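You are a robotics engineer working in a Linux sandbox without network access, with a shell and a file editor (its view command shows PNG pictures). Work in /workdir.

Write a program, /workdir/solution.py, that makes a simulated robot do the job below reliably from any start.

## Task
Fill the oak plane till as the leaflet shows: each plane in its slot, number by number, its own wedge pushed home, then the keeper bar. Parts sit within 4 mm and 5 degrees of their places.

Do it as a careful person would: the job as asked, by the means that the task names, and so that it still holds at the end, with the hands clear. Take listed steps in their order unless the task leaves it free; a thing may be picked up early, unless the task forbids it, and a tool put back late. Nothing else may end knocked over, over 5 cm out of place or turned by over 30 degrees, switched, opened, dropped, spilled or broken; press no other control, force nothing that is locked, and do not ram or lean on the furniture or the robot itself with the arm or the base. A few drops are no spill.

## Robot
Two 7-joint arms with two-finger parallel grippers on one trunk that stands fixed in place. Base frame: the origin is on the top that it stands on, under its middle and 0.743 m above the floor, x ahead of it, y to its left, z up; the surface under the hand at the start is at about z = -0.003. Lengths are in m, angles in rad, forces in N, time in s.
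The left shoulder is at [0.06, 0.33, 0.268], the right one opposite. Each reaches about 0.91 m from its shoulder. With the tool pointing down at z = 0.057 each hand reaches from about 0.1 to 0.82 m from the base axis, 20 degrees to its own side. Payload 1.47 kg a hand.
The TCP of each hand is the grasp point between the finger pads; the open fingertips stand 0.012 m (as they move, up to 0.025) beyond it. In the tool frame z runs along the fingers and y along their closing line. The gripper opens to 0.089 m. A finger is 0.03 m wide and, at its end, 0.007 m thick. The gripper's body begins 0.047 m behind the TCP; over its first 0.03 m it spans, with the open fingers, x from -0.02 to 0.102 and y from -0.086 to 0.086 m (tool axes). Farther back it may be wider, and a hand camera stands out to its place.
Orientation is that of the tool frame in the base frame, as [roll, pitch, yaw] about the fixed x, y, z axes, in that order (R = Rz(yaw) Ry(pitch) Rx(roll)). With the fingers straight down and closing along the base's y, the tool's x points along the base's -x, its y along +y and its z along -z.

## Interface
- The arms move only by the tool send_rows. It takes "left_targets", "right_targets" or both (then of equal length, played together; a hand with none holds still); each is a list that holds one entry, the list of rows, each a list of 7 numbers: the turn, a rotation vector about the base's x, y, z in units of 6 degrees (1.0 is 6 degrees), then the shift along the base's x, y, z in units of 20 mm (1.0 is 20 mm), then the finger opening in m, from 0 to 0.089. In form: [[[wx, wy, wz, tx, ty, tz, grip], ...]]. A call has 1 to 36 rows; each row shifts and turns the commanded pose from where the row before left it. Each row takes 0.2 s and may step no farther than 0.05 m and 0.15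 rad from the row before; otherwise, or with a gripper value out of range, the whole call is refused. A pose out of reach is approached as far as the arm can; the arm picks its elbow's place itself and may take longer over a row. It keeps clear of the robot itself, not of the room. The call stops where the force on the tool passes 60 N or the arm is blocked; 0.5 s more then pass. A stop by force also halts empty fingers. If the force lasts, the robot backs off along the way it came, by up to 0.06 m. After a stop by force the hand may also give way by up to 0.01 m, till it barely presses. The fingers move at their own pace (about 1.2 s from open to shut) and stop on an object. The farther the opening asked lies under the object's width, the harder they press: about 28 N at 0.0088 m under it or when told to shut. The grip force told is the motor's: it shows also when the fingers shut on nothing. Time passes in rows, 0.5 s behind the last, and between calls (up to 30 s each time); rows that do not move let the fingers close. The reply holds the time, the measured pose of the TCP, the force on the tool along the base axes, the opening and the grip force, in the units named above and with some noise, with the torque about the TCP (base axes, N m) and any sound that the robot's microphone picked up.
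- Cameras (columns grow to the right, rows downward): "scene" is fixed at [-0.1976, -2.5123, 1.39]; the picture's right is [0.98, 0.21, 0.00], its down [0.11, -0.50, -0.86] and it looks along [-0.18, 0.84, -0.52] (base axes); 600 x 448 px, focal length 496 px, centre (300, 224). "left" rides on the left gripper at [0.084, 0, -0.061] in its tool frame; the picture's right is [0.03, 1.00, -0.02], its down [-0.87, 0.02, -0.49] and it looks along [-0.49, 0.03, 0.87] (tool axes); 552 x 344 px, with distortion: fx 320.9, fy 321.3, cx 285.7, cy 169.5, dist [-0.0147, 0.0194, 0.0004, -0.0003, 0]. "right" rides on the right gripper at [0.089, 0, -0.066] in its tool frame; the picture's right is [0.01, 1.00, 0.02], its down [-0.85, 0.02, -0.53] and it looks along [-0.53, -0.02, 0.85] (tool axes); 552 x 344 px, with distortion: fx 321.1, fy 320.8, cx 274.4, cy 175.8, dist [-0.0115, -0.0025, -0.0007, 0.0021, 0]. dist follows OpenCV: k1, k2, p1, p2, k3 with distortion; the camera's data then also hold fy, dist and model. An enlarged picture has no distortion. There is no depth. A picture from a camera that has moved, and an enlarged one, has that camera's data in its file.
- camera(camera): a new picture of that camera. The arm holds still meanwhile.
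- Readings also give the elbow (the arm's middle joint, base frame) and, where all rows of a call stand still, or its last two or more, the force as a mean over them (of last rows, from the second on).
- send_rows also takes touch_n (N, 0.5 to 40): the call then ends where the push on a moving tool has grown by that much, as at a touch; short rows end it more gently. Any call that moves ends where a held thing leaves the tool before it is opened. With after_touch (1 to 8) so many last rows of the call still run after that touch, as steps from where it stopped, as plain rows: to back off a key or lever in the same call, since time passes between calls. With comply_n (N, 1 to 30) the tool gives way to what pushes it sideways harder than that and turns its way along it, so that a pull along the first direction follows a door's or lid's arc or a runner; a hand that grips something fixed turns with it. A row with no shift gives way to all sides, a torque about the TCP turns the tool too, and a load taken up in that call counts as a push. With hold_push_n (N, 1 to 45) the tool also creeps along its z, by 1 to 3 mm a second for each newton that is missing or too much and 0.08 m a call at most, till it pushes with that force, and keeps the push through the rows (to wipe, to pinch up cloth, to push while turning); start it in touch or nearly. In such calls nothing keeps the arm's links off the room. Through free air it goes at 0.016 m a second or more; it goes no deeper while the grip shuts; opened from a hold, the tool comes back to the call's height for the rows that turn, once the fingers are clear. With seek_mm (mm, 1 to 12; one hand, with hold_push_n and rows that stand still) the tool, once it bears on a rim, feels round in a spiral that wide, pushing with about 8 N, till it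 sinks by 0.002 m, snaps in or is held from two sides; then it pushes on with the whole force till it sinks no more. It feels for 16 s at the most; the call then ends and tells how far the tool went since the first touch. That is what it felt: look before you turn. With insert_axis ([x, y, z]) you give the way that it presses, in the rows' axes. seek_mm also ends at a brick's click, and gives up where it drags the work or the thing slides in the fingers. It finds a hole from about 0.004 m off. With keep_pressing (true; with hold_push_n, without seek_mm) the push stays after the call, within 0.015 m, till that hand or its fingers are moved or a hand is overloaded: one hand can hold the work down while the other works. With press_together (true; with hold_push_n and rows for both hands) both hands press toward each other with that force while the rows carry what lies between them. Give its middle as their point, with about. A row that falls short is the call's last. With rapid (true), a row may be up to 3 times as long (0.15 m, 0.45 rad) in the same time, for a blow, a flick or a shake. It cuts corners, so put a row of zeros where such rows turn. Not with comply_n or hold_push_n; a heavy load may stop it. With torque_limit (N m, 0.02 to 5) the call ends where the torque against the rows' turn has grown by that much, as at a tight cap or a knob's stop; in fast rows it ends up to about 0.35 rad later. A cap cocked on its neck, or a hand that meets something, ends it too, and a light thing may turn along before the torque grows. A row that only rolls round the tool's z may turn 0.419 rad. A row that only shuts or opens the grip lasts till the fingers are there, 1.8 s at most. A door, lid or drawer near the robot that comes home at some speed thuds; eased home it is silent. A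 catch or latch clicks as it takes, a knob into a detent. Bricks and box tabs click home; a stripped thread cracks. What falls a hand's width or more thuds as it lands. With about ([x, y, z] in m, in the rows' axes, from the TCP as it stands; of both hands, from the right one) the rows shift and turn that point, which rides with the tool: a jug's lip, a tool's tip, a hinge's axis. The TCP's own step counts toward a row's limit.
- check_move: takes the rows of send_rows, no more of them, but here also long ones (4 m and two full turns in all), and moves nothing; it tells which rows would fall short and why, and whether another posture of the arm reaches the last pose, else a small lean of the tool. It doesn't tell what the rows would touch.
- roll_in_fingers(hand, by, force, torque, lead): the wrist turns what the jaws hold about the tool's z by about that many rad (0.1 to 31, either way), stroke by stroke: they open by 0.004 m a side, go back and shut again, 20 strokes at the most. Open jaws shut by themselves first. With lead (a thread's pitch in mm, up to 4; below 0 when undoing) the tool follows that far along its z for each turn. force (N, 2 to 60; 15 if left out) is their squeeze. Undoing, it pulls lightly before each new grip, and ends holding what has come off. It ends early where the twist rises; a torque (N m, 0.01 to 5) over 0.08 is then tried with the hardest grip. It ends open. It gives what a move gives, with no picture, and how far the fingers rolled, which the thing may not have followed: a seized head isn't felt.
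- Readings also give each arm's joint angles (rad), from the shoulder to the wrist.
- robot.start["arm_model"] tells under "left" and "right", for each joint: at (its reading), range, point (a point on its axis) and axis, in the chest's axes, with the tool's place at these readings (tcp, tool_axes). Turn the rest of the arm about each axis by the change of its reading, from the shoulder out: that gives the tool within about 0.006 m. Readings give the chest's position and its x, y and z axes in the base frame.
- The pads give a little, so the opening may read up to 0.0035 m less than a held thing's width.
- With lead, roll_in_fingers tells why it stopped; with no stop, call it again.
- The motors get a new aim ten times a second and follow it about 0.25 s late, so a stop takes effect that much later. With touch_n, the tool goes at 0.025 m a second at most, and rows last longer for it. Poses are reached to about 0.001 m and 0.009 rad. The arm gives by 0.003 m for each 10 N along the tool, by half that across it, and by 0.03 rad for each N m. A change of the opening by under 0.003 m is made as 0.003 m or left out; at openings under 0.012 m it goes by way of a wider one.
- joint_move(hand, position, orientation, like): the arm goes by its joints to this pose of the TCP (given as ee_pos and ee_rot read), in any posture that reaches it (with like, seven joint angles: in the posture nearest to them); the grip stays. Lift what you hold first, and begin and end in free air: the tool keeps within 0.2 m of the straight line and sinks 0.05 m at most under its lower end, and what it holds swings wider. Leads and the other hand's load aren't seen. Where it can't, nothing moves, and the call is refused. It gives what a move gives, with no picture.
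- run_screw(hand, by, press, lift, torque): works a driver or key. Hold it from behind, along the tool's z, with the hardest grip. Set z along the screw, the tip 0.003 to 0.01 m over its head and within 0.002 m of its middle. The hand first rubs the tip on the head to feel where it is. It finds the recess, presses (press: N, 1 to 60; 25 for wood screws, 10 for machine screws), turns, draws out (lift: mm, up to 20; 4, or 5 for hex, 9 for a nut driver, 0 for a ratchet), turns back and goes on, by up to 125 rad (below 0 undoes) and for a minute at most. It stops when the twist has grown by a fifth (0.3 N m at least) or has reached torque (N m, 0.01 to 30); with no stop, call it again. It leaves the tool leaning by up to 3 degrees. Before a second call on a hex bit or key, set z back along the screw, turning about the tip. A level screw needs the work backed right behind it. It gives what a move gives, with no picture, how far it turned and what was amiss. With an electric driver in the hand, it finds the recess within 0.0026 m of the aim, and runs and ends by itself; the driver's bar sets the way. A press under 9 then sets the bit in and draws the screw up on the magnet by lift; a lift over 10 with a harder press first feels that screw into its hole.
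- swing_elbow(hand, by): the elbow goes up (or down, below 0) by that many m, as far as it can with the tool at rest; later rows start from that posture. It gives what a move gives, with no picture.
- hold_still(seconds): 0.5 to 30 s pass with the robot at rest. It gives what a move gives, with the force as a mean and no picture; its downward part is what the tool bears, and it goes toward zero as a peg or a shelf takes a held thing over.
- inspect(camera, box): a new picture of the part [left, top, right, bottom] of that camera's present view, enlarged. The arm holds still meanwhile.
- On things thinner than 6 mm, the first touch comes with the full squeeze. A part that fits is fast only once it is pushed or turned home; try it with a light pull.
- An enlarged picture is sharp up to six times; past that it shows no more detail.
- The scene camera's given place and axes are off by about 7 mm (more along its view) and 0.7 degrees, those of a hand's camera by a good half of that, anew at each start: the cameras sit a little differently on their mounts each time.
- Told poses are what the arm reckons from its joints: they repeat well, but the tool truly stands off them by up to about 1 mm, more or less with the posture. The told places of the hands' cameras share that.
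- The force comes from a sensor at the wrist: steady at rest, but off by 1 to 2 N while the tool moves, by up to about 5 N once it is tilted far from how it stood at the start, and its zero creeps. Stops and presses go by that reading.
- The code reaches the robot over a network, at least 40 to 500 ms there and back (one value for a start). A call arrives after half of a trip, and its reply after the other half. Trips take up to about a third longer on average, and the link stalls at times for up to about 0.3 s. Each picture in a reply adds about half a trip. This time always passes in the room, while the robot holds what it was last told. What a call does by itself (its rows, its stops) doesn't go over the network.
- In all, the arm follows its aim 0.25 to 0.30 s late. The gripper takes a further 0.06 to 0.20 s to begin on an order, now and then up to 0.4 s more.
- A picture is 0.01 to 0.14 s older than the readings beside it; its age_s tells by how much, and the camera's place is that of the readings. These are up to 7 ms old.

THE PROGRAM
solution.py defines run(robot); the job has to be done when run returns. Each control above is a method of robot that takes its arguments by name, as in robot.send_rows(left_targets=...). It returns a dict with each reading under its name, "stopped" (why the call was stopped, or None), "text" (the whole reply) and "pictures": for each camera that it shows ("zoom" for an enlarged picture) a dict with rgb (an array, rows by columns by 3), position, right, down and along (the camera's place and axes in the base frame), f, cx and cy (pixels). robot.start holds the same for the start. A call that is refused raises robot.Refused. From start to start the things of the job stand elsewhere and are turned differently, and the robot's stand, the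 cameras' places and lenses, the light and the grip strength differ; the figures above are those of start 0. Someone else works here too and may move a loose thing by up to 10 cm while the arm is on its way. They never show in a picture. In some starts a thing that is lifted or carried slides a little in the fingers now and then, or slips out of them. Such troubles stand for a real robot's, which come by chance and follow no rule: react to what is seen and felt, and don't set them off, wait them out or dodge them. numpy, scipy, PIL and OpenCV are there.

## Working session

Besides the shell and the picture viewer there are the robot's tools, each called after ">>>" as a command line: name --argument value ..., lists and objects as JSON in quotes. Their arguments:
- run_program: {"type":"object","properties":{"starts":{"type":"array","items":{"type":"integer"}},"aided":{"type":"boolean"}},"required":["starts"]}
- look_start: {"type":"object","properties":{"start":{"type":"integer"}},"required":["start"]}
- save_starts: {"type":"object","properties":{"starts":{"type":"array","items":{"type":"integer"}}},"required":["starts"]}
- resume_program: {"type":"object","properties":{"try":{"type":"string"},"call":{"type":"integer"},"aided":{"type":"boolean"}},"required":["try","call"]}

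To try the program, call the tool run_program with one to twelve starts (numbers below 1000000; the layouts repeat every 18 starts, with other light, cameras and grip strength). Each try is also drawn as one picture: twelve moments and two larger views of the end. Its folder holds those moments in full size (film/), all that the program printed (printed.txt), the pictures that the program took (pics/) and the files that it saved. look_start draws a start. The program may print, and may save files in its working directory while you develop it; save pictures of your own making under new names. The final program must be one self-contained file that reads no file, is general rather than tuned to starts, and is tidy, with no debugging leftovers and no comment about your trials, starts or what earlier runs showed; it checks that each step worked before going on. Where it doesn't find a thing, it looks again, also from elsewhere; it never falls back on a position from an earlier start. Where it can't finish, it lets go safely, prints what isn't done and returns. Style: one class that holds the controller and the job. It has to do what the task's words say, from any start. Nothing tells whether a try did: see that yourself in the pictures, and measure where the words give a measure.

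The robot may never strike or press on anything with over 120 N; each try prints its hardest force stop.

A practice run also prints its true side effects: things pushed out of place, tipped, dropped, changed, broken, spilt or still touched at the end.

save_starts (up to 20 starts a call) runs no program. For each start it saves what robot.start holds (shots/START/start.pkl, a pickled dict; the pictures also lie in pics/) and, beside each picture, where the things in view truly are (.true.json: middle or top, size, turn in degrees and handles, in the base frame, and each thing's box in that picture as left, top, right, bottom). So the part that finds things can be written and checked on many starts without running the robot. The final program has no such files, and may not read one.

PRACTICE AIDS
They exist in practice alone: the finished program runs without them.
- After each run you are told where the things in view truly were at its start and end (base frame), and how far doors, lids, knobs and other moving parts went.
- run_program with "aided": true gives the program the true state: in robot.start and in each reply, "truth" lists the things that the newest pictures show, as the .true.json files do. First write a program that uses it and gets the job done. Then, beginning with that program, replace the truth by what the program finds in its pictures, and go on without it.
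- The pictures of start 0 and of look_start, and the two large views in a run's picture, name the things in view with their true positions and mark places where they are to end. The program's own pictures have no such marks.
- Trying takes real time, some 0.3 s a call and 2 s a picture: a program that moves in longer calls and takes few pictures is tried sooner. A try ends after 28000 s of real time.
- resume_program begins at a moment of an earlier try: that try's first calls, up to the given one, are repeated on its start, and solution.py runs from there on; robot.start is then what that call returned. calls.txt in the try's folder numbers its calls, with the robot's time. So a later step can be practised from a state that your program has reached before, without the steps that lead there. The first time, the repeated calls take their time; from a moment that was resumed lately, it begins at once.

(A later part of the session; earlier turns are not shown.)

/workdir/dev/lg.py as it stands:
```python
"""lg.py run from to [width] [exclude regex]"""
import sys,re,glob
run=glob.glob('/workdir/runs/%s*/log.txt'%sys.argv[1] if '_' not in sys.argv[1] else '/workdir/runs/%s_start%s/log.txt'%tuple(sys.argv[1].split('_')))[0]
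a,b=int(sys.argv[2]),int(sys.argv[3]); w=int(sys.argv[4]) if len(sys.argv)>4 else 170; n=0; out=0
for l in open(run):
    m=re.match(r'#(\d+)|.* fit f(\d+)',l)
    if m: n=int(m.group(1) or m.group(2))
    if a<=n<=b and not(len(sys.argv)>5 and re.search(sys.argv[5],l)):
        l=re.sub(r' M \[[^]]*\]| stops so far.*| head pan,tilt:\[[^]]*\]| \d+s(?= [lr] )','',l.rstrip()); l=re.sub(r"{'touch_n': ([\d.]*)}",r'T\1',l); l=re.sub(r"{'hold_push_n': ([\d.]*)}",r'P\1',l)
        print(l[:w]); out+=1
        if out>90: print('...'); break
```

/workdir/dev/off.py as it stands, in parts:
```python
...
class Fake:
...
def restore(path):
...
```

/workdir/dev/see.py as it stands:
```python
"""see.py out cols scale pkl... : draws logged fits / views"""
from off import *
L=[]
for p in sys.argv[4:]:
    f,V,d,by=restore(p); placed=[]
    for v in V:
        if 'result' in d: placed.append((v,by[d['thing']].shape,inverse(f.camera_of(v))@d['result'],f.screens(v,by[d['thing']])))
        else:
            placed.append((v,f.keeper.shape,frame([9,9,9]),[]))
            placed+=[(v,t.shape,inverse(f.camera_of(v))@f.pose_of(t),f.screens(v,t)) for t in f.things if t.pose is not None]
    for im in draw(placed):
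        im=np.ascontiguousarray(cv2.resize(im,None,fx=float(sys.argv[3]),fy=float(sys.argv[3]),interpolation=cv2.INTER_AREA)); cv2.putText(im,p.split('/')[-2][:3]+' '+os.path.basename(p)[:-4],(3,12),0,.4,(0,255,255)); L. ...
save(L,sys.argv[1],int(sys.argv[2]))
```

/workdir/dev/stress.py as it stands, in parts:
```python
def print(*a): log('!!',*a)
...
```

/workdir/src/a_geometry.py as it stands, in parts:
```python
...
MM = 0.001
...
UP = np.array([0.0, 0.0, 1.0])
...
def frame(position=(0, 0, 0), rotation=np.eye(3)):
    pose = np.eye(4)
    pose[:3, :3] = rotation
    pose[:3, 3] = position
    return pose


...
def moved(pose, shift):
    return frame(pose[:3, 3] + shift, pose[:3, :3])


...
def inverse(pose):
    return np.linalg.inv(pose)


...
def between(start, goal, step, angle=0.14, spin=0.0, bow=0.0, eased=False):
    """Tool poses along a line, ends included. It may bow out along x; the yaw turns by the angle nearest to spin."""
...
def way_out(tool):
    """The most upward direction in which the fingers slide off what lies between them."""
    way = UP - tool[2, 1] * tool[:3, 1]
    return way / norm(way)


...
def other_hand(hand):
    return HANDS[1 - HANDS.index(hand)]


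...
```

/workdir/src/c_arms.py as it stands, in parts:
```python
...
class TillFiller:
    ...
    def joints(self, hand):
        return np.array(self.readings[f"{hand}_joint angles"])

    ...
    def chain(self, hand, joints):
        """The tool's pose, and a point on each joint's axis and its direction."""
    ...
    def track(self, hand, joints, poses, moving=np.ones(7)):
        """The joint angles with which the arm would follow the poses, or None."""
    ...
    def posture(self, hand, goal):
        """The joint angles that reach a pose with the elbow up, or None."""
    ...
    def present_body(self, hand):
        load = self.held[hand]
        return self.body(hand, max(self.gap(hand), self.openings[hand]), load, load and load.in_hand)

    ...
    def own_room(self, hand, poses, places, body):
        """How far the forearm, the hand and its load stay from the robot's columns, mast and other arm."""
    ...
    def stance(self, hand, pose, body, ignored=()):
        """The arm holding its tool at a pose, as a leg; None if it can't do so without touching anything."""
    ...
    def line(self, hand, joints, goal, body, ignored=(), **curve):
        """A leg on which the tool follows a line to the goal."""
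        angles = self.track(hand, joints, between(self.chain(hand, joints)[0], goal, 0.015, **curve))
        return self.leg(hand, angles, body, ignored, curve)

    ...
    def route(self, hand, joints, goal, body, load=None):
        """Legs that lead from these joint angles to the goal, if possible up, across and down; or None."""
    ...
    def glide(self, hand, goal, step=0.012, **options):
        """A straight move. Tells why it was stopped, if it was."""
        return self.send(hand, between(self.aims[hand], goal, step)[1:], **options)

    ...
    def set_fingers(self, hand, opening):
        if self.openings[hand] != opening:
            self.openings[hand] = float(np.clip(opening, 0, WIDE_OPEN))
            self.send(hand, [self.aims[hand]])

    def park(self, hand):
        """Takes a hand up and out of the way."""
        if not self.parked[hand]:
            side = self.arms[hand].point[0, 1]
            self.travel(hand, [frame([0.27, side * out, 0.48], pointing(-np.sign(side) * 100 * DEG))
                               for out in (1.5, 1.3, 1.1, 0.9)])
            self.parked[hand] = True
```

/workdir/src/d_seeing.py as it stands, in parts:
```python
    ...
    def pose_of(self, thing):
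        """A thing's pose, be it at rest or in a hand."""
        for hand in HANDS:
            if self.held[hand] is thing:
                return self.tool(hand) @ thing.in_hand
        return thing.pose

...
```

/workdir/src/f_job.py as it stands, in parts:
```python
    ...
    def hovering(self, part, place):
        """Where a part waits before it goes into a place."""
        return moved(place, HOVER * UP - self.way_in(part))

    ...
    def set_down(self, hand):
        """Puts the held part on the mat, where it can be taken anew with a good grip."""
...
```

View /tmp/a.png

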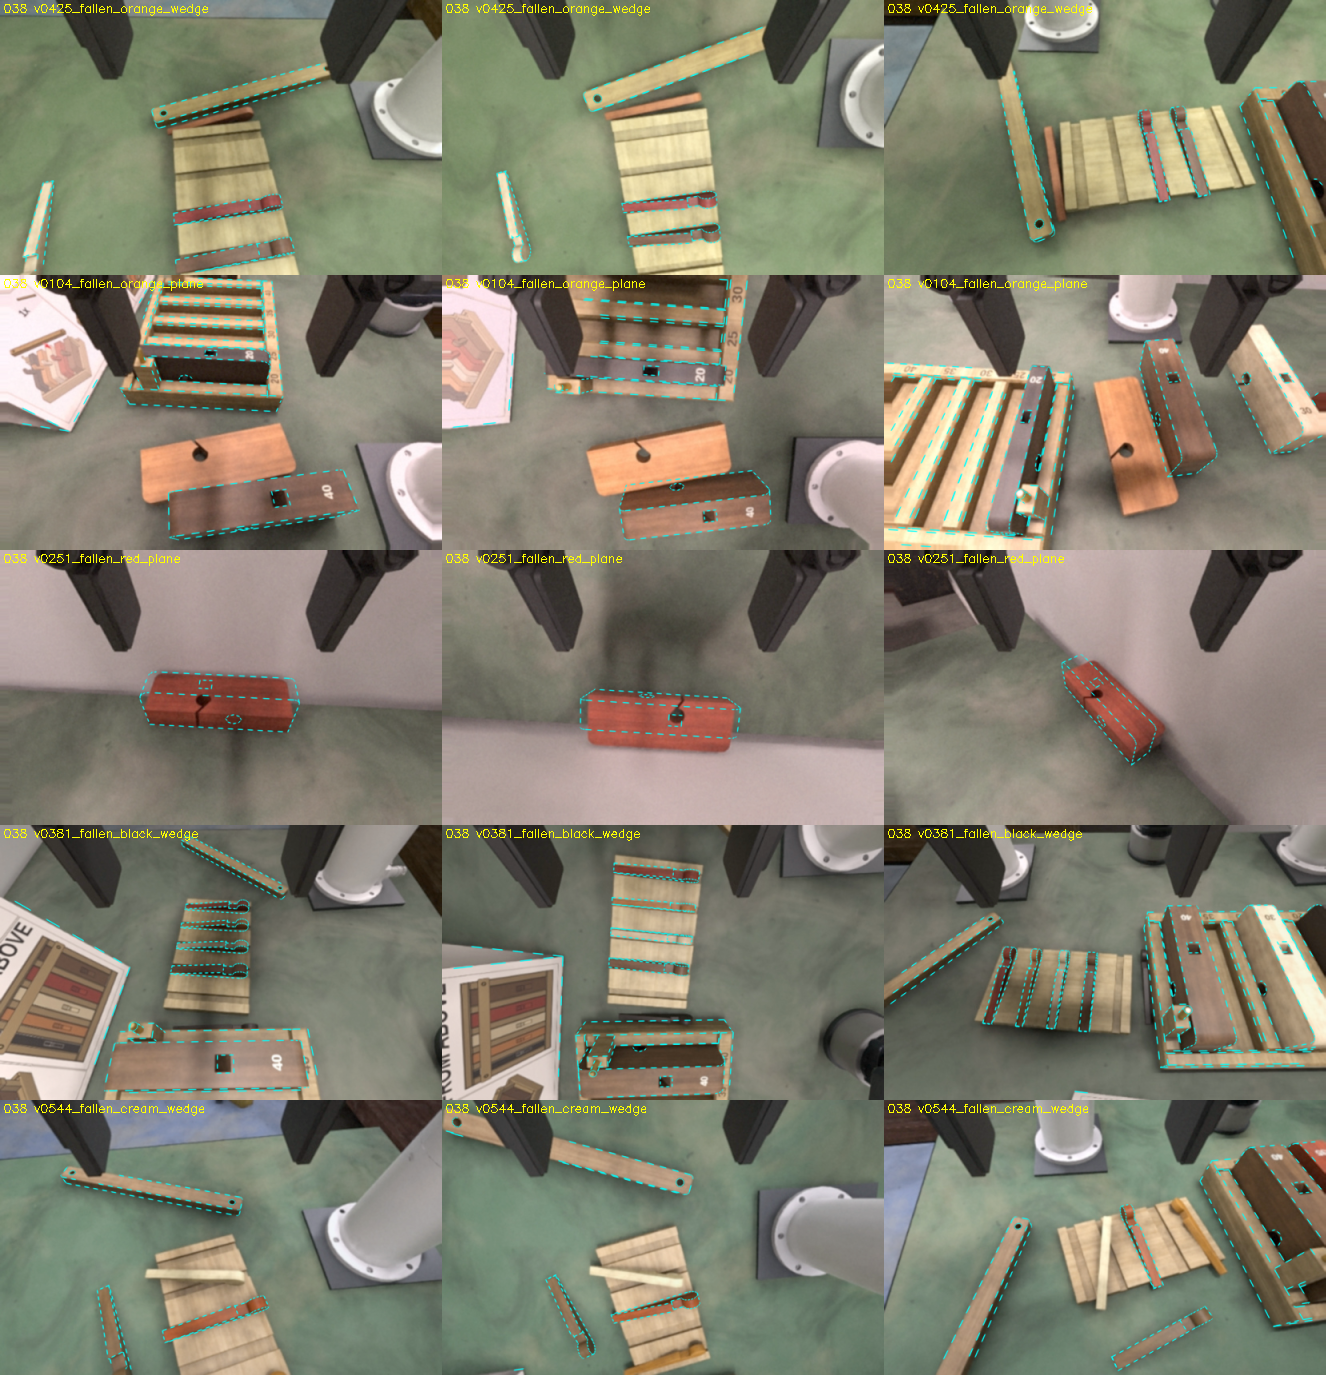

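```bash
cd /workdir; for a in "3 700 733" "4 245 276" "7 610 647" "11 388 429" "11 613 646"; do set -- $a; echo "--- $a"; python3 dev/lg.py 038_$1 $2 $3 175 'swing|park|aim_cam|check_neigh|find |set_fingers<pick|no place'; done
```

```text
--- 3 700 733
#700 l let_go<empty_hands 6 [275.1 -198.6 177.2] [169.5 -24.6 1. ] F [0.6,-0.2,-0.3] g 7.9 0
== brown wedge 1 #700
 fallen 120s [339.6 -184.8 18.5 -89.5 -0.6 -14.3] true [0.339,-0.185,0.02] 166.0 90 [0.013,0.028]
 grip right (55,0,13,0,90) open 14 cost 0.6
#712 r pick<fetch 5 [344.7 -192.8 138.3] [179.5 0.8 165.8] F [0.2,-0.9,0.4] g 26.8 0
 fit f0713_brown_wedge pick share 0.86 of 69 change [0.7 -0.2 0.1 -0. 0.3 -0. ] ERR [1.2 0.5 -1.3] -0.6
#714 r close_on<pick 8 [344.4 -192.2 78.7] [179.5 0.8 165.3] F [0.3,-0.7,0.5] g 26.8 0
#715 r close_on<pick 4 T6 [344.8 -192.1 38.8] [179.5 0.7 165.3] F [0.2,-0.9,0.4] g 26.8 0
#716 r set_fingers<close_on 1 [344.9 -192.1 38.9] [179.5 0.7 165.3] F [0.3,-1.0,0.5] g 15.6 28
#717 r raise_from_rest<pick 6 [345.1 -191.8 58.6] [179.5 0.8 165.3] F [0.3,-0.9,0.3] g 15.6 28
 TRUE brown wedge [0.339,-0.185,0.04] 166.0 90 [0.032,0.048] by [1. 1. 20.]
#718 r pick<fetch 2 [345.6 -191.8 79.6] [179.5 0.4 165.3] F [0.8,-0.7,0.1] g 15.6 28
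 TRUE brown wedge [0.339,-0.185,0.061] 166.0 90 [0.053,0.069] by [0. 0. 21.]
#719 l set_fingers<hand_over 1 [269.7 494.5 480. ] [-179.9 0. 80. ] F [0.2,-0.3,0.2] g 28.8 0
#720 r go<hand_over 26 [296.3 -204.6 103.6] [-157.3 3.7 -10.3] F [0.7,-0.4,0.1] g 15.6 28
 TRUE brown wedge [0.304,-0.203,0.084] -7.0 113 [0.071,0.098] by [-34. -18. 23.]
#721 r go<hand_over 25 [386.9 -216.7 127.9] [134.9 0.1 179.9] F [1.1,-0.4,0.0] g 15.6 28
 TRUE brown wedge [0.378,-0.2,0.119] -177.0 45 [0.102,0.135] by [74. 3. 35.]
 fit f0724_brown_wedge in_hand share 0.71 of 89 change [-2.1 -1.1 -1.6 -0.1 -0.3 0.7] ERR [-0. -1.5 -2. ] -2.3
#725 l close_on<hand_over 7 [329.5 -156.5 161.1] [-135.2 -0.1 -179.5] F [0.6,0.5,0.1] g 28.8 0
#726 l close_on<hand_over 4 T6 [329.6 -184.9 133.6] [-135.2 -0.2 -179.5] F [0.9,0.0,-0.1] g 28.8 0
#727 l set_fingers<close_on 1 [329.7 -184.7 133.6] [-135.2 -0.2 -179. ] F [0.8,0.8,-0.2] g 15.1 28
#728 r set_fingers<let_go 1 [386.6 -216.6 127.9] [135. 0.1 179.9] F [0.9,-0.3,0.3] g 22.3 0
#729 r let_go<hand_over 5 [386.1 -259.5 170.9] [135. 0.1 179.8] F [1.2,-0.2,0.4] g 22.3 0
#731 l lower_and_let_go<_run_code 25 T6 [329.4 -186.8 58.5] [-135.4 -0.1 -179. ] F [-0.2,-1.6,0.7] g 14.9 28 STOP row 8 : touch
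 MOVED brown plane [0.333,-0.062,0.058] 178.0 0 [0.022,0.095] by [0. 2. 0.]
 TRUE brown wedge [0.378,-0.201,0.043] -177.0 45 [0.027,0.06] by [0. -1. -76.]
#732 l set_fingers<let_go 1 [329.9 -186.3 59.7] [-135.2 -0.1 -179.3] F [-0.1,-2.3,2.2] g 22.3 0
 MOVED brown wedge [0.378,-0.24,0.015] 168.0 116 [-0.003,0.032] by [0. -39. -28.]
#733 l let_go<lower_and_let_go 5 [327.2 -146.7 100.4] [-134.5 -0.2 -179.7] F [0.2,-7.2,-1.7] g 21.1 0
 MOVED black plane [0.343,0.169,0.058] 178.0 0 [0.022,0.095] by [0. 11. 0.]
 MOVED black wedge [0.331,0.169,0.099] 178.0 55 [0.04,0.159] by [0. 10. 0.]
 MOVED orange plane [0.342,0.122,0.058] 178.0 0 [0.022,0.095] by [0. 11. 0.]
 MOVED cream plane [0.34,0.069,0.058] 178.0 0 [0.022,0.095] by [0. 11. 0.]
 MOVED cream wedge [0.327,0.069,0.099] 178.0 55 [0.04,0.159] by [0. 10. 0.]
 MOVED red plane [0.337,0.01,0.058] 178.0 0 [0.022,0.095] by [0. 11. 0.]
 MOVED red wedge [0.325,0.01,0.099] 178.0 55 [0.04,0.159] by [0. 10. 0.]
 MOVED brown plane [0.333,-0.05,0.061] 178.0 6 [0.022,0.099] by [0. 12. 3.]
 MOVED oak till [0.334,0.053,0.06] -92.0 0 [-0.001,0.12] by [0. 11. 0.]
== oak keeper 0 #733
--- 4 245 276
#245 l let_go<empty_hands 5 [292. 441.4 196. ] [-158.3 -0.4 -6.1] F [-0.2,-0.1,-0.3] g 8.1 0
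== brown plane 1 #245
 fallen 3s [286.8 412. 12.7 90. 0. -14.6] true [0.287,0.412,0.013] 165.0 90 [-0.006,0.032]
 grip left (0,0,24,0,-90) open 14 cost 0.0
#256 l pick<fetch 5 [286.7 412.3 128.3] [180. -0.1 165.2] F [-0.2,-0.3,0.6] g 79.9 0
 fit f0257_brown_plane pick share 0.79 of 48 change [-0. -0. 0. 0. 0. 0.] ERR [-0.2 -0.1 -0.4] 0.4
#258 l close_on<pick 9 [286.7 412.3 68. ] [180. -0.1 165.2] F [-0.4,-0.4,0.3] g 79.9 0
#259 l close_on<pick 4 T6 [286.9 412.5 28.3] [-180. -0.1 165.7] F [-0.5,0.0,0.4] g 79.9 0
#260 l set_fingers<close_on 1 [286.7 412.3 28.3] [-180. -0.1 165.7] F [-0.9,-0.1,0.6] g 65.5 28
#261 l pick<fetch 4 [287.1 412. 68.8] [-180. -0.1 165.7] F [-0.5,-0.2,-2.5] g 65.5 28
 TRUE brown plane [0.287,0.411,0.053] 166.0 90 [0.034,0.073] by [0. -1. 40.]
#262 r set_fingers<hand_over 1 [270.5 -494.8 479.6] [180. 0. -80.] F [0.9,-0.2,-0.1] g 52.9 0
#263 l go<hand_over 10 [299.7 411.5 124.5] [-135.2 0. -179.9] F [-1.4,0.8,-3.2] g 65.5 28
 TRUE brown plane [0.3,0.4,0.114] -180.0 45 [0.077,0.151] by [13. -11. 61.]
#265 r go<hand_over 5 [353.1 316.8 196.4] [131.1 -20.8 -157.8] F [0.9,-0.4,0.1] g 52.9 0
 fit f0267_brown_plane in_hand share 0.71 of 57 change [-2.2 -0.2 0. -0. 0.2 -0.2] ERR [-2.5 -0.2 -0.7] -0.1
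#268 r close_on<hand_over 7 [350.4 345. 167.8] [131.1 -20.7 -157.8] F [0.9,-0.2,-0.2] g 52.9 0
#269 r close_on<hand_over 4 T6 [350.1 373.8 140. ] [131.1 -20.7 -157.8] F [1.1,-0.4,-0.4] g 52.9 0
#270 r set_fingers<close_on 1 [350.1 373.6 139.7] [131.2 -20.7 -157.9] F [0.4,-0.1,0.3] g 38.9 28
#271 l set_fingers<let_go 1 [299.6 411.1 124.5] [-134.9 0. -179.9] F [-1.5,0.7,-0.2] g 72.5 0
#272 l let_go<hand_over 6 [299.7 454. 167. ] [-134.9 0. -179.9] F [-1.4,0.5,-0.2] g 72.5 0
#274 r lower_and_let_go<_run_code 25 T6 [349.9 374.8 96.9] [132. -20.6 -158.1] F [1.3,0.8,-0.4] g 38.9 27 STOP row 5 : touch
 MOVED black plane [0.357,0.288,0.047] 175.0 1 [0.014,0.08] by [0. 0. 0.]
 TRUE brown plane [0.299,0.4,0.07] -180.0 44 [0.032,0.108] by [-1. 0. -43.]
#275 r set_fingers<let_go 1 [349.9 374.3 99.7] [131.4 -20.6 -158.1] F [0.0,1.2,2.6] g 45.9 0
 MOVED black plane [0.357,0.286,0.047] 175.0 4 [0.014,0.081] by [0. -2. 0.]
 MOVED brown plane [0.323,0.478,0.013] 171.0 90 [-0.006,0.032] by [24. 78. -57.]
#276 r let_go<lower_and_let_go 5 [350.5 331.6 139.8] [131.1 -20.7 -158. ] F [0.9,0.0,-0.6] g 46.2 0
 MOVED black plane [0.357,0.288,0.047] 175.0 0 [0.014,0.08] by [0. 2. 0.]
== black wedge 0 #276
--- 7 610 647
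#610 l let_go<empty_hands 5 [258.3 -213.9 184.5] [178.3 -17. 19.2] F [0.8,0.3,0.5] g 8.0 0
== red wedge 1 #610
 fallen 51s [312.6 -201.8 5.5 119.6 5.4 1.2] true [0.312,-0.202,0.005] -179.0 125 [-0.013,0.022]
 grip right (55,0,13,0,-90) open 13 cost 7.5
#623 r pick<fetch 5 [319.5 -258.1 113.2] [150.6 -5.4 -178.6] F [0.2,0.2,-1.3] g 26.5 0
 fit f0624_red_wedge pick share 0.82 of 57 change [-0.8 1. 1.5 0. -0.1 0. ] ERR [-0.2 -1.6 0.7] 0.2
#625 r close_on<pick 8 [320. -230.6 61.2] [150.1 -5.4 -179. ] F [0.0,0.1,-1.4] g 26.5 0
#626 r close_on<pick 4 T6 [321.6 -211.1 28.6] [150.1 -5.4 -179. ] F [-0.2,0.7,0.8] g 26.7 0 STOP row 4 : touch
 MOVED red wedge [0.315,-0.188,0.004] 177.0 123 [-0.012,0.021] by [3. 14. -1.]
 MOVED brown wedge [0.325,-0.143,0.009] -174.0 0 [-0.002,0.02] by [6. 14. 0.]
 MOVED wedge rest [0.327,-0.183,-0.003] -84.0 0 [-0.01,0.004] by [4. 14. 0.]
#627 r set_fingers<close_on 1 [320.9 -211.4 28.8] [150.4 -5.3 -178.9] F [-0.1,1.4,3.4] g 0.0 22
#628 r set_fingers<close_on 1 [321.6 -211.4 30. ] [150.3 -5. -178.9] F [0.8,0.0,1.8] g 26.5 0
 MOVED red wedge [0.316,-0.192,0.007] 177.0 111 [-0.008,0.023] by [1. -4. 3.]
 MOVED brown wedge [0.326,-0.146,0.009] -174.0 0 [-0.002,0.02] by [1. -3. 0.]
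 MOVED wedge rest [0.327,-0.187,-0.003] -84.0 0 [-0.01,0.004] by [0. -4. 0.]
#629 r close_on<pick 4 [318. -230.9 59.2] [150.8 -5.6 -179. ] F [0.2,0.1,-1.1] g 26.0 0
 MOVED red wedge [0.316,-0.192,0.005] 177.0 122 [-0.012,0.022] by [0. 0. -2.]
!! Trouble: the fingers didn't get round the red wedge.
== red wedge 2 #629
 fallen 25s [315.9 -191.4 4.8 118.4 5.1 -3. ] true [0.316,-0.192,0.005] 177.0 122 [-0.012,0.022]
 grip right (55,0,13,3,-90) open 12 cost 7.4
#641 r pick<fetch 5 [318.9 -245.8 112.7] [-151.4 5. -2.9] F [0.3,0.2,-1.6] g 25.5 0
 fit f0642_red_wedge pick share 0.86 of 63 change [0.2 0.4 0.4 -0. 0. -0. ] ERR [0. 0. 0.] 0.0
#643 r close_on<pick 8 [321.2 -218.2 60.3] [-151.5 5. -2.9] F [0.3,0.2,-1.4] g 25.5 0
#644 r close_on<pick 4 T6 [324.1 -203.7 33.6] [-151.4 4.9 -2.9] F [-0.1,1.1,0.0] g 25.5 0 STOP row 4 : touch
 MOVED red wedge [0.318,-0.179,0.005] 175.0 122 [-0.012,0.021] by [2. 13. 0.]
 MOVED brown wedge [0.331,-0.134,0.009] -177.0 0 [-0.002,0.02] by [5. 12. 0.]
 MOVED wedge rest [0.331,-0.174,-0.003] -87.0 0 [-0.01,0.004] by [4. 13. 0.]
#645 r close_on<pick 3 [321.2 -218.1 59.9] [-152. 5.3 -3. ] F [0.2,0.1,-1.4] g 25.5 0
 MOVED red wedge [0.318,-0.179,0.005] 175.0 123 [-0.012,0.022] by [0. 0. 0.]
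!! Trouble: the fingers didn't get round the red wedge.
== red wedge 3 #647
--- 11 388 429
#388 l let_go<empty_hands 5 [229. -126.6 176.9] [159.2 -8.3 21.7] F [0.3,-0.3,-0.2] g 8.1 0
== orange wedge 1 #388
 fallen 103s [288.6 -164. 22.2 0. 0. 20.9] true [0.288,-0.164,0.014] -168.0 53 [0.003,0.025]
 grip left (4,10,13,3,0) open 14 cost 6.9
#402 l pick<fetch 6 [241.6 -181.8 147.2] [-179.8 -10. 20.9] F [0.3,-0.2,0.3] g 24.1 0
 fit f0403_orange_wedge pick share 0.60 of 39 change [2.2 5.9 -0.1 0. 0. -0.6] ERR [2.8 5.7 8.1] 8.4
#404 l close_on<pick 9 [242.3 -174.8 87.7] [-179.8 -10. 20.5] F [0.2,-0.3,0.4] g 24.1 0
#405 l close_on<pick 4 T6 [242.6 -174.9 47.5] [-179.8 -10. 20.5] F [0.3,-0.4,0.0] g 24.1 0
#406 l set_fingers<close_on 1 [241.7 -174.9 47.1] [179.9 -9.9 20.5] F [0.4,-0.7,0.0] g 0.0 23 STOP row 1 : the held thing left the tool
 MOVED orange wedge [0.289,-0.164,0.013] -168.0 72 [0.005,0.022] by [1. 0. -1.]
#407 l set_fingers<close_on 1 [241.7 -174.9 47.1] [179.9 -9.9 20.5] F [0.4,-0.5,0.0] g 24.1 0
 MOVED orange wedge [0.288,-0.163,0.014] -168.0 56 [0.003,0.025] by [-1. 1. 1.]
#408 l close_on<pick 4 [241.6 -174.2 86.4] [179.9 -9.9 20.5] F [0.1,0.1,0.0] g 24.1 0
!! Trouble: the fingers didn't get round the orange wedge.
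== orange wedge 2 #408
 fallen 81s [288.1 -163.5 12.9 63. -0.5 12.2] true [0.288,-0.163,0.014] -168.0 56 [0.003,0.025]
 grip right (55,0,8,0,-90) open 14 cost 9.1
#421 r pick<fetch 5 [293.8 -157.4 133.3] [-179.9 0.6 -167.9] F [-0.3,0.5,-0.3] g 27.4 0
 fit f0422_orange_wedge pick share 0.80 of 68 change [0.1 0.3 0.1 -0. -0.2 -0.1] ERR [0. -0.5 -0.7] -0.1
#423 r close_on<pick 8 [293. -157.2 73.5] [-179.9 0.6 -167.9] F [-0.3,0.5,-0.6] g 27.4 0
#424 r close_on<pick 4 T6 [293.2 -156.7 33.3] [-179.9 0.6 -167.8] F [-0.2,0.5,-0.9] g 27.4 0
#425 r set_fingers<close_on 1 [293.5 -156.7 33.5] [-179.9 0.6 -167.7] F [0.1,0.4,0.0] g 18.5 26
 MOVED cream wedge [0.314,-0.327,0.015] -168.0 0 [0.002,0.027] by [-1. 2. 0.]
 MOVED wedge rest [0.293,-0.243,0.001] -78.0 0 [-0.005,0.008] by [-1. 2. 0.]
#426 r set_fingers<close_on 1 [293.5 -156.7 33.4] [-179.9 0.6 -168.2] F [-0.3,0.7,-0.2] g 27.4 0
 MOVED orange wedge [0.288,-0.162,0.014] -168.0 54 [0.003,0.025] by [0. 0. 0.]
#427 r close_on<pick 4 [293.6 -156.7 73.6] [-179.9 0.6 -168.2] F [-0.1,0.4,-0.6] g 27.4 0
!! Trouble: the fingers didn't get round the orange wedge.
== orange wedge 3 #429
--- 11 613 646
#613 r let_go<empty_hands 5 [248.1 -242.6 183.6] [-167.1 -15.4 -156.1] F [-0.9,0.7,0.6] g 8.1 0
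== red wedge 1 #613
 fallen 22s [309.1 -240.1 14.6 64. -0.7 12.8] true [0.309,-0.24,0.014] -167.0 58 [0.002,0.027]
 grip right (55,0,13,0,-90) open 14 cost 7.1
#624 r pick<fetch 5 [302.7 -182.7 121.3] [-154. 0.5 -167.2] F [-0.7,0.3,1.4] g 27.4 0
 fit f0625_red_wedge pick share 0.80 of 54 change [-0.8 0.7 -0.6 0. 0.5 0.2] ERR [-0.6 0.7 1. ] 0.3
#626 r close_on<pick 8 [307.8 -207.4 67.1] [-153.9 0.9 -166.7] F [-1.0,0.5,1.1] g 27.4 0
#627 r close_on<pick 4 T6 [310.1 -221.1 38.8] [-153.9 0.8 -166.7] F [-1.1,-0.1,2.4] g 26.6 0 STOP row 4 : touch
 MOVED orange wedge [0.288,-0.16,0.014] -169.0 54 [0.003,0.025] by [0. -3. 0.]
 MOVED cream wedge [0.316,-0.294,0.01] 169.0 169 [-0.013,0.034] by [-1. -3. -1.]
 MOVED red wedge [0.309,-0.242,0.014] -168.0 59 [0.002,0.026] by [0. -2. 0.]
 MOVED wedge rest [0.293,-0.241,0.001] -79.0 0 [-0.005,0.008] by [0. -2. 0.]
#628 r close_on<pick 3 [308.2 -207.2 68.3] [-154. 0.4 -166.7] F [-0.9,0.5,0.7] g 27.4 0
!! Trouble: the fingers didn't get round the red wedge.
== red wedge 2 #628
 fallen 21s [308.8 -242.7 14.8 62.5 -2. 12. ] true [0.309,-0.243,0.014] -168.0 59 [0.002,0.026]
 grip left (55,-15,13,3,-90) open 14 cost 7.5
#640 l pick<fetch 7 [307. -179.9 122.1] [151.8 11.1 4.9] F [0.1,-0.5,0.4] g 26.6 0
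 fit f0641_red_wedge pick share 0.82 of 55 change [-0.2 0.6 -1. 0. 0.7 0.4] ERR [-0.3 1.5 0.8] 0.8
#642 l close_on<pick 8 [310.5 -206.5 69.2] [152.1 11.3 5.9] F [0.0,0.3,0.1] g 26.6 0
#643 l close_on<pick 4 T6 [313.7 -220.4 41.1] [152.1 11.3 5.9] F [0.1,-0.4,0.6] g 26.6 0 STOP row 4 : touch
 MOVED red wedge [0.309,-0.243,0.014] -168.0 60 [0.002,0.026] by [0. 0. 0.]
#644 l close_on<pick 3 [310.9 -206.4 69. ] [151.6 11.3 5.8] F [0.2,-0.1,0.2] g 26.6 0
 MOVED orange wedge [0.288,-0.16,0.014] -169.0 53 [0.003,0.025] by [0. 0. 0.]
!! Trouble: the fingers didn't get round the red wedge.
== red wedge 3 #646
```

```bash
cd /workdir/dev; ls ../runs/038_start7/v06[12]* ../runs/038_start11/v04[01]* ../runs/038_start11/v062* ../runs/038_start4/v03[0-4]*; python3 see.py /tmp/a.png 3 0.9 ../runs/038_start7/v061*.pkl ../runs/038_start11/v062*red*.pkl ../runs/038_start7/f0624*.pkl ../runs/038_start11/f0422*.pkl ../runs/038_start11/f0625*.pkl; cd ..; sed -n 110,371p src/a_geometry.py | grep -n -A22 -E 'def (wedge_shape|hand_spheres|finger_boxes|fingertip|way_out)'
```

```text
../runs/038_start11/v0418_fallen_orange_wedge.pkl
../runs/038_start11/v0621_fallen_red_wedge.pkl
../runs/038_start4/v0302_fallen_black_wedge.pkl
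../runs/038_start4/v0318_fallen_black_wedge.pkl
../runs/038_start4/v0336_fallen_black_wedge.pkl
../runs/038_start7/v0620_fallen_red_wedge.pkl
64:def way_out(tool):
65-    """The most upward direction in which the fingers slide off what lies between them."""
66-    way = UP - tool[2, 1] * tool[:3, 1]
67-    return way / norm(way)
68-
69-
70-def as_spheres(points):
71-    return np.c_[points, np.zeros(len(points))]
72-
73-
74-def other_hand(hand):
75-    return HANDS[1 - HANDS.index(hand)]
76-
77-
78-def carried(poses, spheres):
79-    """Where spheres that ride with the tool are at each of its poses."""
80-    centres = spheres[:, :3] @ poses[:, :3, :3].transpose(0, 2, 1) + poses[:, None, :3, 3]
81-    return np.dstack([centres, np.tile(spheres[:, 3], (len(poses), 1))])
82-
83-
84-# ---------------------------------------------------------------- shapes
85-
86-def rectangle(left, right, low, high):
--
176:def wedge_shape(index, scale):
177-    half = WEDGE_WIDTHS[index] / 2
178-    outlines = ([(25.3, 0), (WEDGE_REACH, 0), (WEDGE_REACH, 1.9), (25.3, 16.4)], rectangle(0, 25.3, 0, 11.4),
179-                arc(0, HEAD_RADIUS, HEAD_RADIUS, -90, 247.5, 16))
180-    return make_shape([prism(outline, 1, -half, half) for outline in outlines], scale=scale)
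181-
182-
183-def keeper_shape(scale):
184-    outline = (arc(139, 8, 4, 0, 90, 5) + arc(-139, 8, 4, 90, 180, 5)
185-               + arc(-139, -8, 4, 180, 270, 5) + arc(139, -8, 4, 270, 360, 5))
186-    holes = [marking(arc(x, 0, 4.8, 0, 330, 12), 2, z)
187-             for x in (PIN[1], -PIN[1]) for z in (KEEPER_HEIGHT, -0.01)]
188-    return make_shape([prism(outline, 2, 0, KEEPER_HEIGHT)], holes, scale, step=16)
189-
190-
191-def leaflet_shape(_scale):
192-    """The leaflet on its stand, which has one size; x runs from its lower edge to the back."""
193-    return make_shape([prism([(0, 0), (193, 0), (135, 265)], 1, -210, 210)], step=30)
194-
195-
196:def fingertip(opening):
197-    """How far the fingertips stand beyond the TCP: the fingers swing on links."""
198-    return np.sqrt(0.055 ** 2 - (opening / 2 - 0.009) ** 2) - 0.030
199-
200-
201-def finger_shape(opening):
202-    """The front ends of the fingers in the tool frame: a pad on a plate, either side."""
203-    tip, gap = fingertip(opening) / MM, opening / MM / 2
204-    prisms = []
205-    for half, end, radius, inner, outer in ((15, tip - 1, 2.5, 0.1, 1.4), (16, tip, 3, 1.4, 7.1)):
206-        outline = ([(-half, tip - 20), (half, tip - 20)] + arc(half - radius, end - radius, radius, 0, 90, 5)
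207-                   + arc(radius - half, end - radius, radius, 90, 180, 5))
208-        prisms += [prism(outline, 1, sign * (gap + inner), sign * (gap + outer)) for sign in (1, -1)]
209-    shape = make_shape(prisms, step=4.1)
210-    shape.edges = shape.edges[shape.points[:, 2] > (tip - 19) * MM]
211-    return shape
212-
213-
214:def finger_boxes(opening):
215-    """Boxes that cover the fingers in a picture."""
216-    tip, gap = fingertip(opening), opening / 2
217-    return [box((-0.017, 0.018), (sign * (gap - 0.0005), sign * (gap + thick)), (-0.07, end))
218-            for sign in (1, -1) for thick, end in ((0.009, tip + 0.001), (0.016, tip - 0.010), (0.04, tip - 0.04))]
219-
220-
221-def finger_solids(opening):
222-    return [planes for _, planes in finger_boxes(opening)]
223-
224-
225:def hand_spheres(opening, camera):
226-    """Spheres (x, y, z, radius) in the tool frame that stand for the fingers, gripper and camera."""
227-    tip, gap = fingertip(opening), opening / 2
228-    half = [(x, y, tip - depth, 0) for depth in np.arange(0, 0.051, 0.005)
229-            for x in np.linspace(-1, 1, 5) * (0.016 if depth else 0.014) for y in (gap, gap + 0.007 + 0.5 * depth)]
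230-    half += [(x, gap + 0.016, tip - depth, 0) for depth in (0.008, 0.013) for x in (-0.008, 0, 0.008)]
231-    half += [(0, gap + 0.024, tip - 0.061, 0.02), (0, gap / 2 + 0.035, -0.075, 0.024), (0, 0.02, -0.1, 0.04)]
232-    middle = [(0, 0, -0.135, 0.042), (0, 0, -0.17, 0.044), (0, 0, -0.205, 0.047), (0, 0, -0.24, 0.052),
233-              (-0.045, 0, -0.1, 0.026), (*apply(camera, [0, 0, -0.008]), 0.02), (0.07, 0, -0.1, 0.018)]
234-    return np.vstack([half, np.array(half) * [1, -1, 1, 1], middle])
235-
236-
237-def arm_spheres(poses, places, radii=(0.055, 0.055, 0.055)):
238-    """Coarse spheres along an upper arm, forearm, wrist and hand, for each of the arm's postures."""
239-    links = ((1, 2, UPPER_ARM_SPHERES), (3, 5, 7), (5, 6, 2))
240-    arm = [np.insert(np.linspace(places[:, a], places[:, b], count, axis=1), 3, radius, axis=2)
241-           for (a, b, count), radius in zip(links, radii)]
242-    hand = np.array([(0, 0, -0.24, 0.05), (0, 0, -0.17, 0.045), (0, 0, -0.11, 0.05), (0.085, 0, -0.075, 0.025),
243-                     (0, 0.04, -0.055, 0.03), (0, -0.04, -0.055, 0.03), (0, 0, -0.01, 0.025)])
244-    return np.hstack(arm + [carried(poses, hand)])
245-
246-
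247-def clearance(points, solids):Traceback (most recent call last):
  File "/workdir/dev/see.py", line 5, in <module>
    f,V,d,by=restore(p); placed=[]
             ~~~~~~~^^^
  File "/workdir/dev/off.py", line 76, in restore
    d=pickle.load(open(path,'rb')); S=d['state']
                  ~~~~^^^^^^^^^^^
FileNotFoundError: [Errno 2] No such file or directory: '../runs/038_start7/v061*.pkl'
```

View /tmp/a.png

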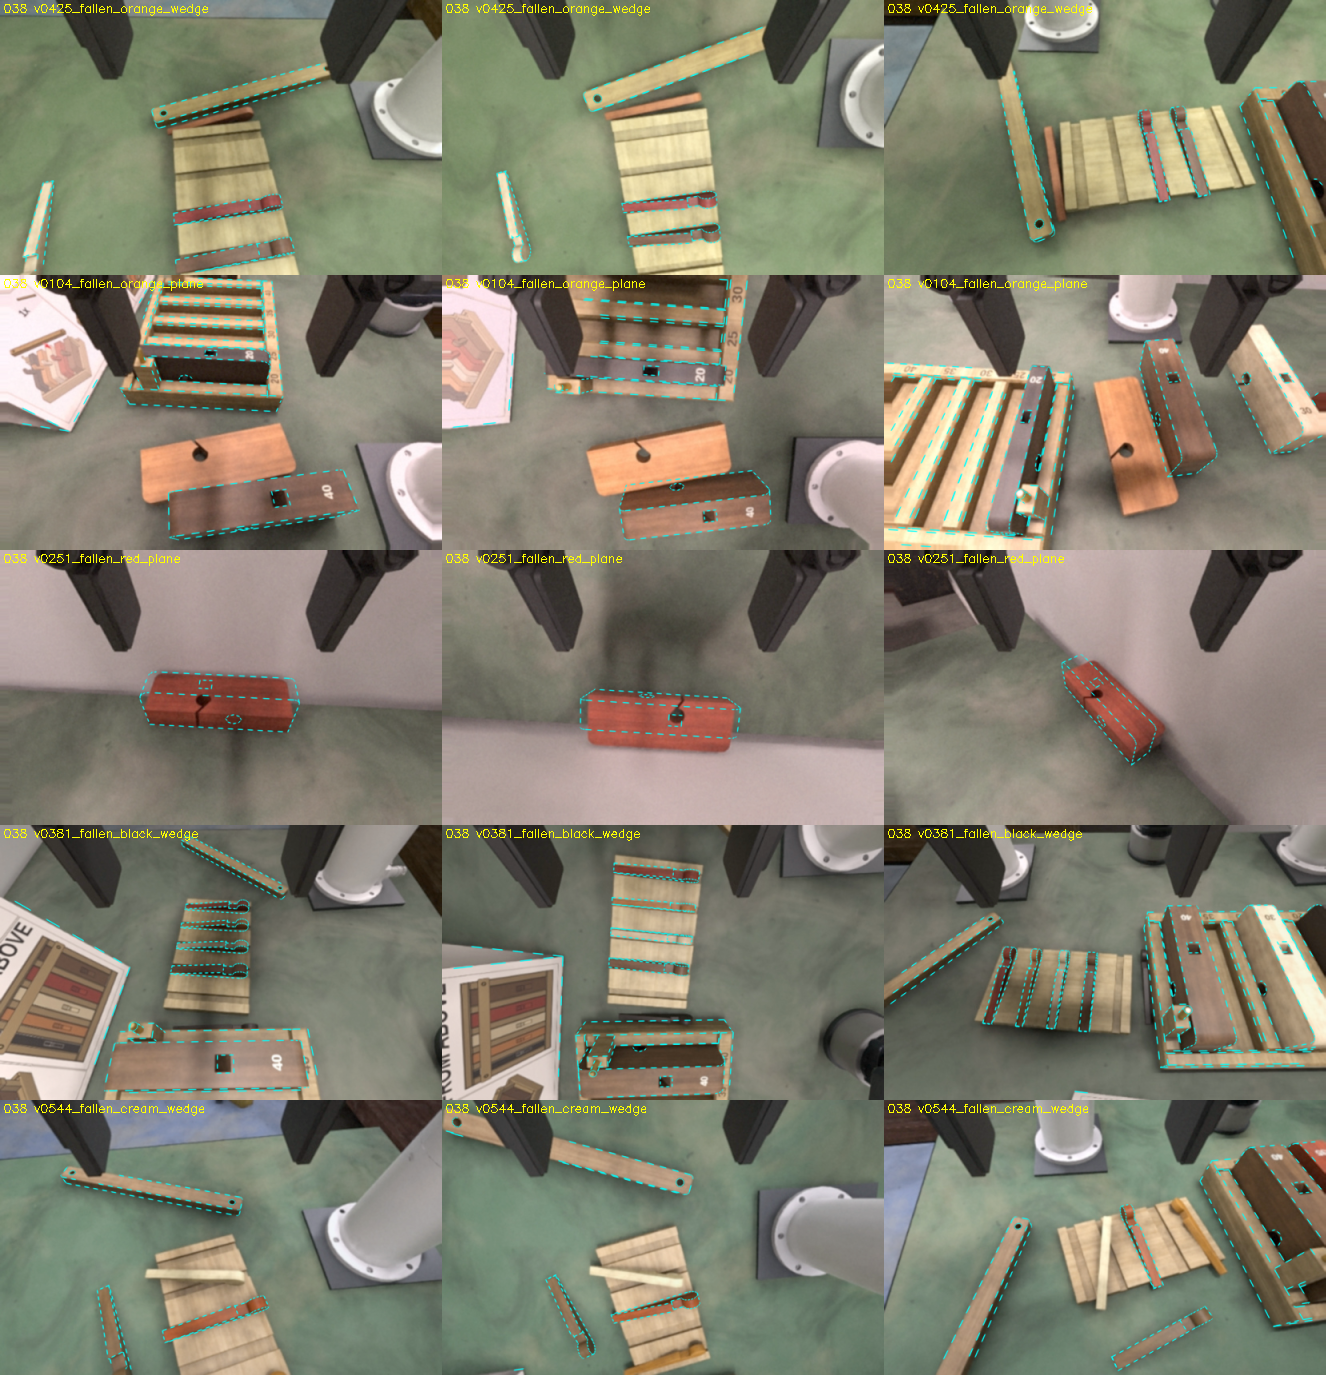

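```bash
cd /workdir/dev; cat > t29.py <<'E'
from off import *
def load(p):
    f,views,d,by=restore(p); f.robot=Fake(f); f.robot.rep=dict(f.readings); S=d['state']; f.aims=S['aims']; f.openings=S['openings']; return f,views,d,by
for p,name,giver,pos,rot,w in (('../runs/038_start3/f0724_brown_wedge.pkl','brown wedge','right',[329.7,-184.7,133.6],[-135.2,-0.2,-179.],.015),('../runs/038_start4/f0267_brown_plane.pkl','brown plane','left',[350.1,373.6,139.7],[131.2,-20.7,-157.9],.039)):
    f,views,d,by=load(p); part=by[name]; taker=other_hand(giver); P=f.pose_of(part)
    T=frame(np.array(pos)*MM,Rotation.from_euler('xyz',rot,degrees=True).as_matrix()); f.glide(taker,T); f.robot.width=w; f.set_fingers(taker,0)
    part.in_hand=inverse(T)@P; f.held={taker:part,giver:None}; f.openings[giver]=.08
    f.glide(giver,moved(f.aims[giver],.06*way_out(f.aims[giver]))); f.park(giver)
    print(name,f.joints(taker),f.arms[taker].range.T)
    body=f.present_body(taker)
    for h in (0,.025,.05,.08,.12):
        goal=moved(T,h*UP); a=f.track(taker,f.joints(taker),between(T,goal,.015))
        if a is None: print(h,'no ik'); continue
        poses, places, _ = map(np.array, zip(*(f.chain(taker, j) for j in a)))
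        l=f.line(taker,f.joints(taker),goal,body,[part]); print(h,a[-1],f.own_room(taker,poses,places,body)*1e3,l and l.room*1e3)
    for place in f.places(part):
        g=f.hovering(part,place)@inverse(part.in_hand); print(f.posture(taker,g), f.stance(taker,g,body,[part]) is not None, f.route(taker,f.joints(taker),g,body,part) is not None)
    f.bare=lambda p:True
    try: t=time.time(); f.set_down(taker); print('set down',time.time()-t)
    except Exception as e: print(e)
E
python3 t29.py; sed -n 110,175p ../src/a_geometry.py | grep -A22 -E 'def (between|raised)'
```

```text
brown wedge [0.87 0.28 0.23 2.16 1.55 0.28 2.77] [[-3.05 -2.02 -3.05 -0.05 -3.05 -1.66 -3.05]
 [ 3.05  2.06  3.05  3.16  3.05  3.11  3.05]]
0 [0.86 0.28 0.23 2.16 1.56 0.28 2.77] [131.15 131.15] [30.65 30.9 ]
0.025 [0.87 0.22 0.21 2.17 1.44 0.3  2.9 ] [131.15 127.81 124.99] [30.65 35.16 32.74]
0.05 [0.88 0.16 0.2  2.19 1.32 0.32 3.03] [131.15 127.81 124.99 122.72 121.01] None
0.08 [0.88 0.1  0.18 2.19 1.19 0.35 3.18] [131.15 127.6  124.66 122.33 120.65 119.61 119.23] None
0.12 [0.88 0.03 0.16 2.18 1.03 0.41 3.35] [131.15 127.2  124.02 121.63 120.05 119.3  119.38 120.3  122.04] None
[ 0.75  0.46  0.    1.57  0.59  1.87 -2.46] True False
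set down 48.2010293006897
brown plane [ 0.93  1.02  0.08  0.98  0.94  1.07 -2.85] [[-3.05 -2.02 -3.05 -0.05 -3.05 -1.66 -3.05]
 [ 3.05  2.06  3.05  3.16  3.05  3.11  3.05]]
0 [ 0.93  1.02  0.09  0.99  0.94  1.06 -2.85] [80.22 80.22] [30.81 30.57]
0.025 [ 0.93  0.99  0.08  0.98  0.93  1.09 -2.82] [80.22 72.76 65.88] [30.81 30.53 32.75]
0.05 [ 0.93  0.96  0.07  0.96  0.92  1.12 -2.78] [80.22 72.76 65.88 59.6  53.97] [30.81 30.03 32.48 32.62 32.77]
0.08 [ 0.93  0.94  0.07  0.93  0.91  1.16 -2.73] [80.22 72.28 65.   58.41 52.57 47.57 43.48] [30.81 30.74 32.39 32.49 32.59 32.69 32.9 ]
0.12 [ 0.93  0.93  0.06  0.85  0.89  1.22 -2.66] [80.22 71.32 63.27 56.11 49.94 44.87 41.01 36.43 32.84] [30.81 31.16 32.37 32.45 32.53 31.49 34.23 39.32 47.07]
[ 0.74  0.57  0.    1.54  0.38  1.42 -2.45] True True
set down 1.8043367862701416
def raised(pose, height):
    return moved(pose, max(height - pose[2, 3], 0) * UP)


def close(first, second, millimetres, degrees):
    difference = inverse(first) @ second
    return norm(difference[:3, 3]) < millimetres * MM and norm(turn_of(difference)) < degrees * DEG


def inverse(pose):
    return np.linalg.inv(pose)


def apply(pose, points):
    return np.asarray(points) @ pose[:3, :3].T + pose[:3, 3]


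def heading(pose):
    return np.arctan2(pose[1, 0], pose[0, 0])


def wrap(angle):
    return (angle + np.pi) % (2 * np.pi) - np.pi
--
def between(start, goal, step, angle=0.14, spin=0.0, bow=0.0, eased=False):
    """Tool poses along a line, ends included. It may bow out along x; the yaw turns by the angle nearest to spin."""
    (lean, yaw), (last_lean, last_yaw) = lean_and_yaw(start), lean_and_yaw(goal)
    shift, tip, spin = (goal - start)[:3, 3], last_lean - lean, spin + wrap(last_yaw - yaw - spin)
    count = max(norm(abs(shift) + [np.pi * abs(bow), 0, 0]) / step, (norm(tip) + abs(spin)) / angle, 0.5)
    shares = np.linspace(0, 1, int(np.ceil(count)) + 1)
    if eased:
        shares = np.r_[0, np.cumsum(np.convolve(np.diff(shares), np.ones(3) / 3))]
    return np.array([frame(start[:3, 3] + t * shift + [bow * np.sin(np.pi * t), 0, 0],
                           turn(lean + t * tip) @ pointing(yaw + t * spin)) for t in shares])


def way_out(tool):
    """The most upward direction in which the fingers slide off what lies between them."""
    way = UP - tool[2, 1] * tool[:3, 1]
```

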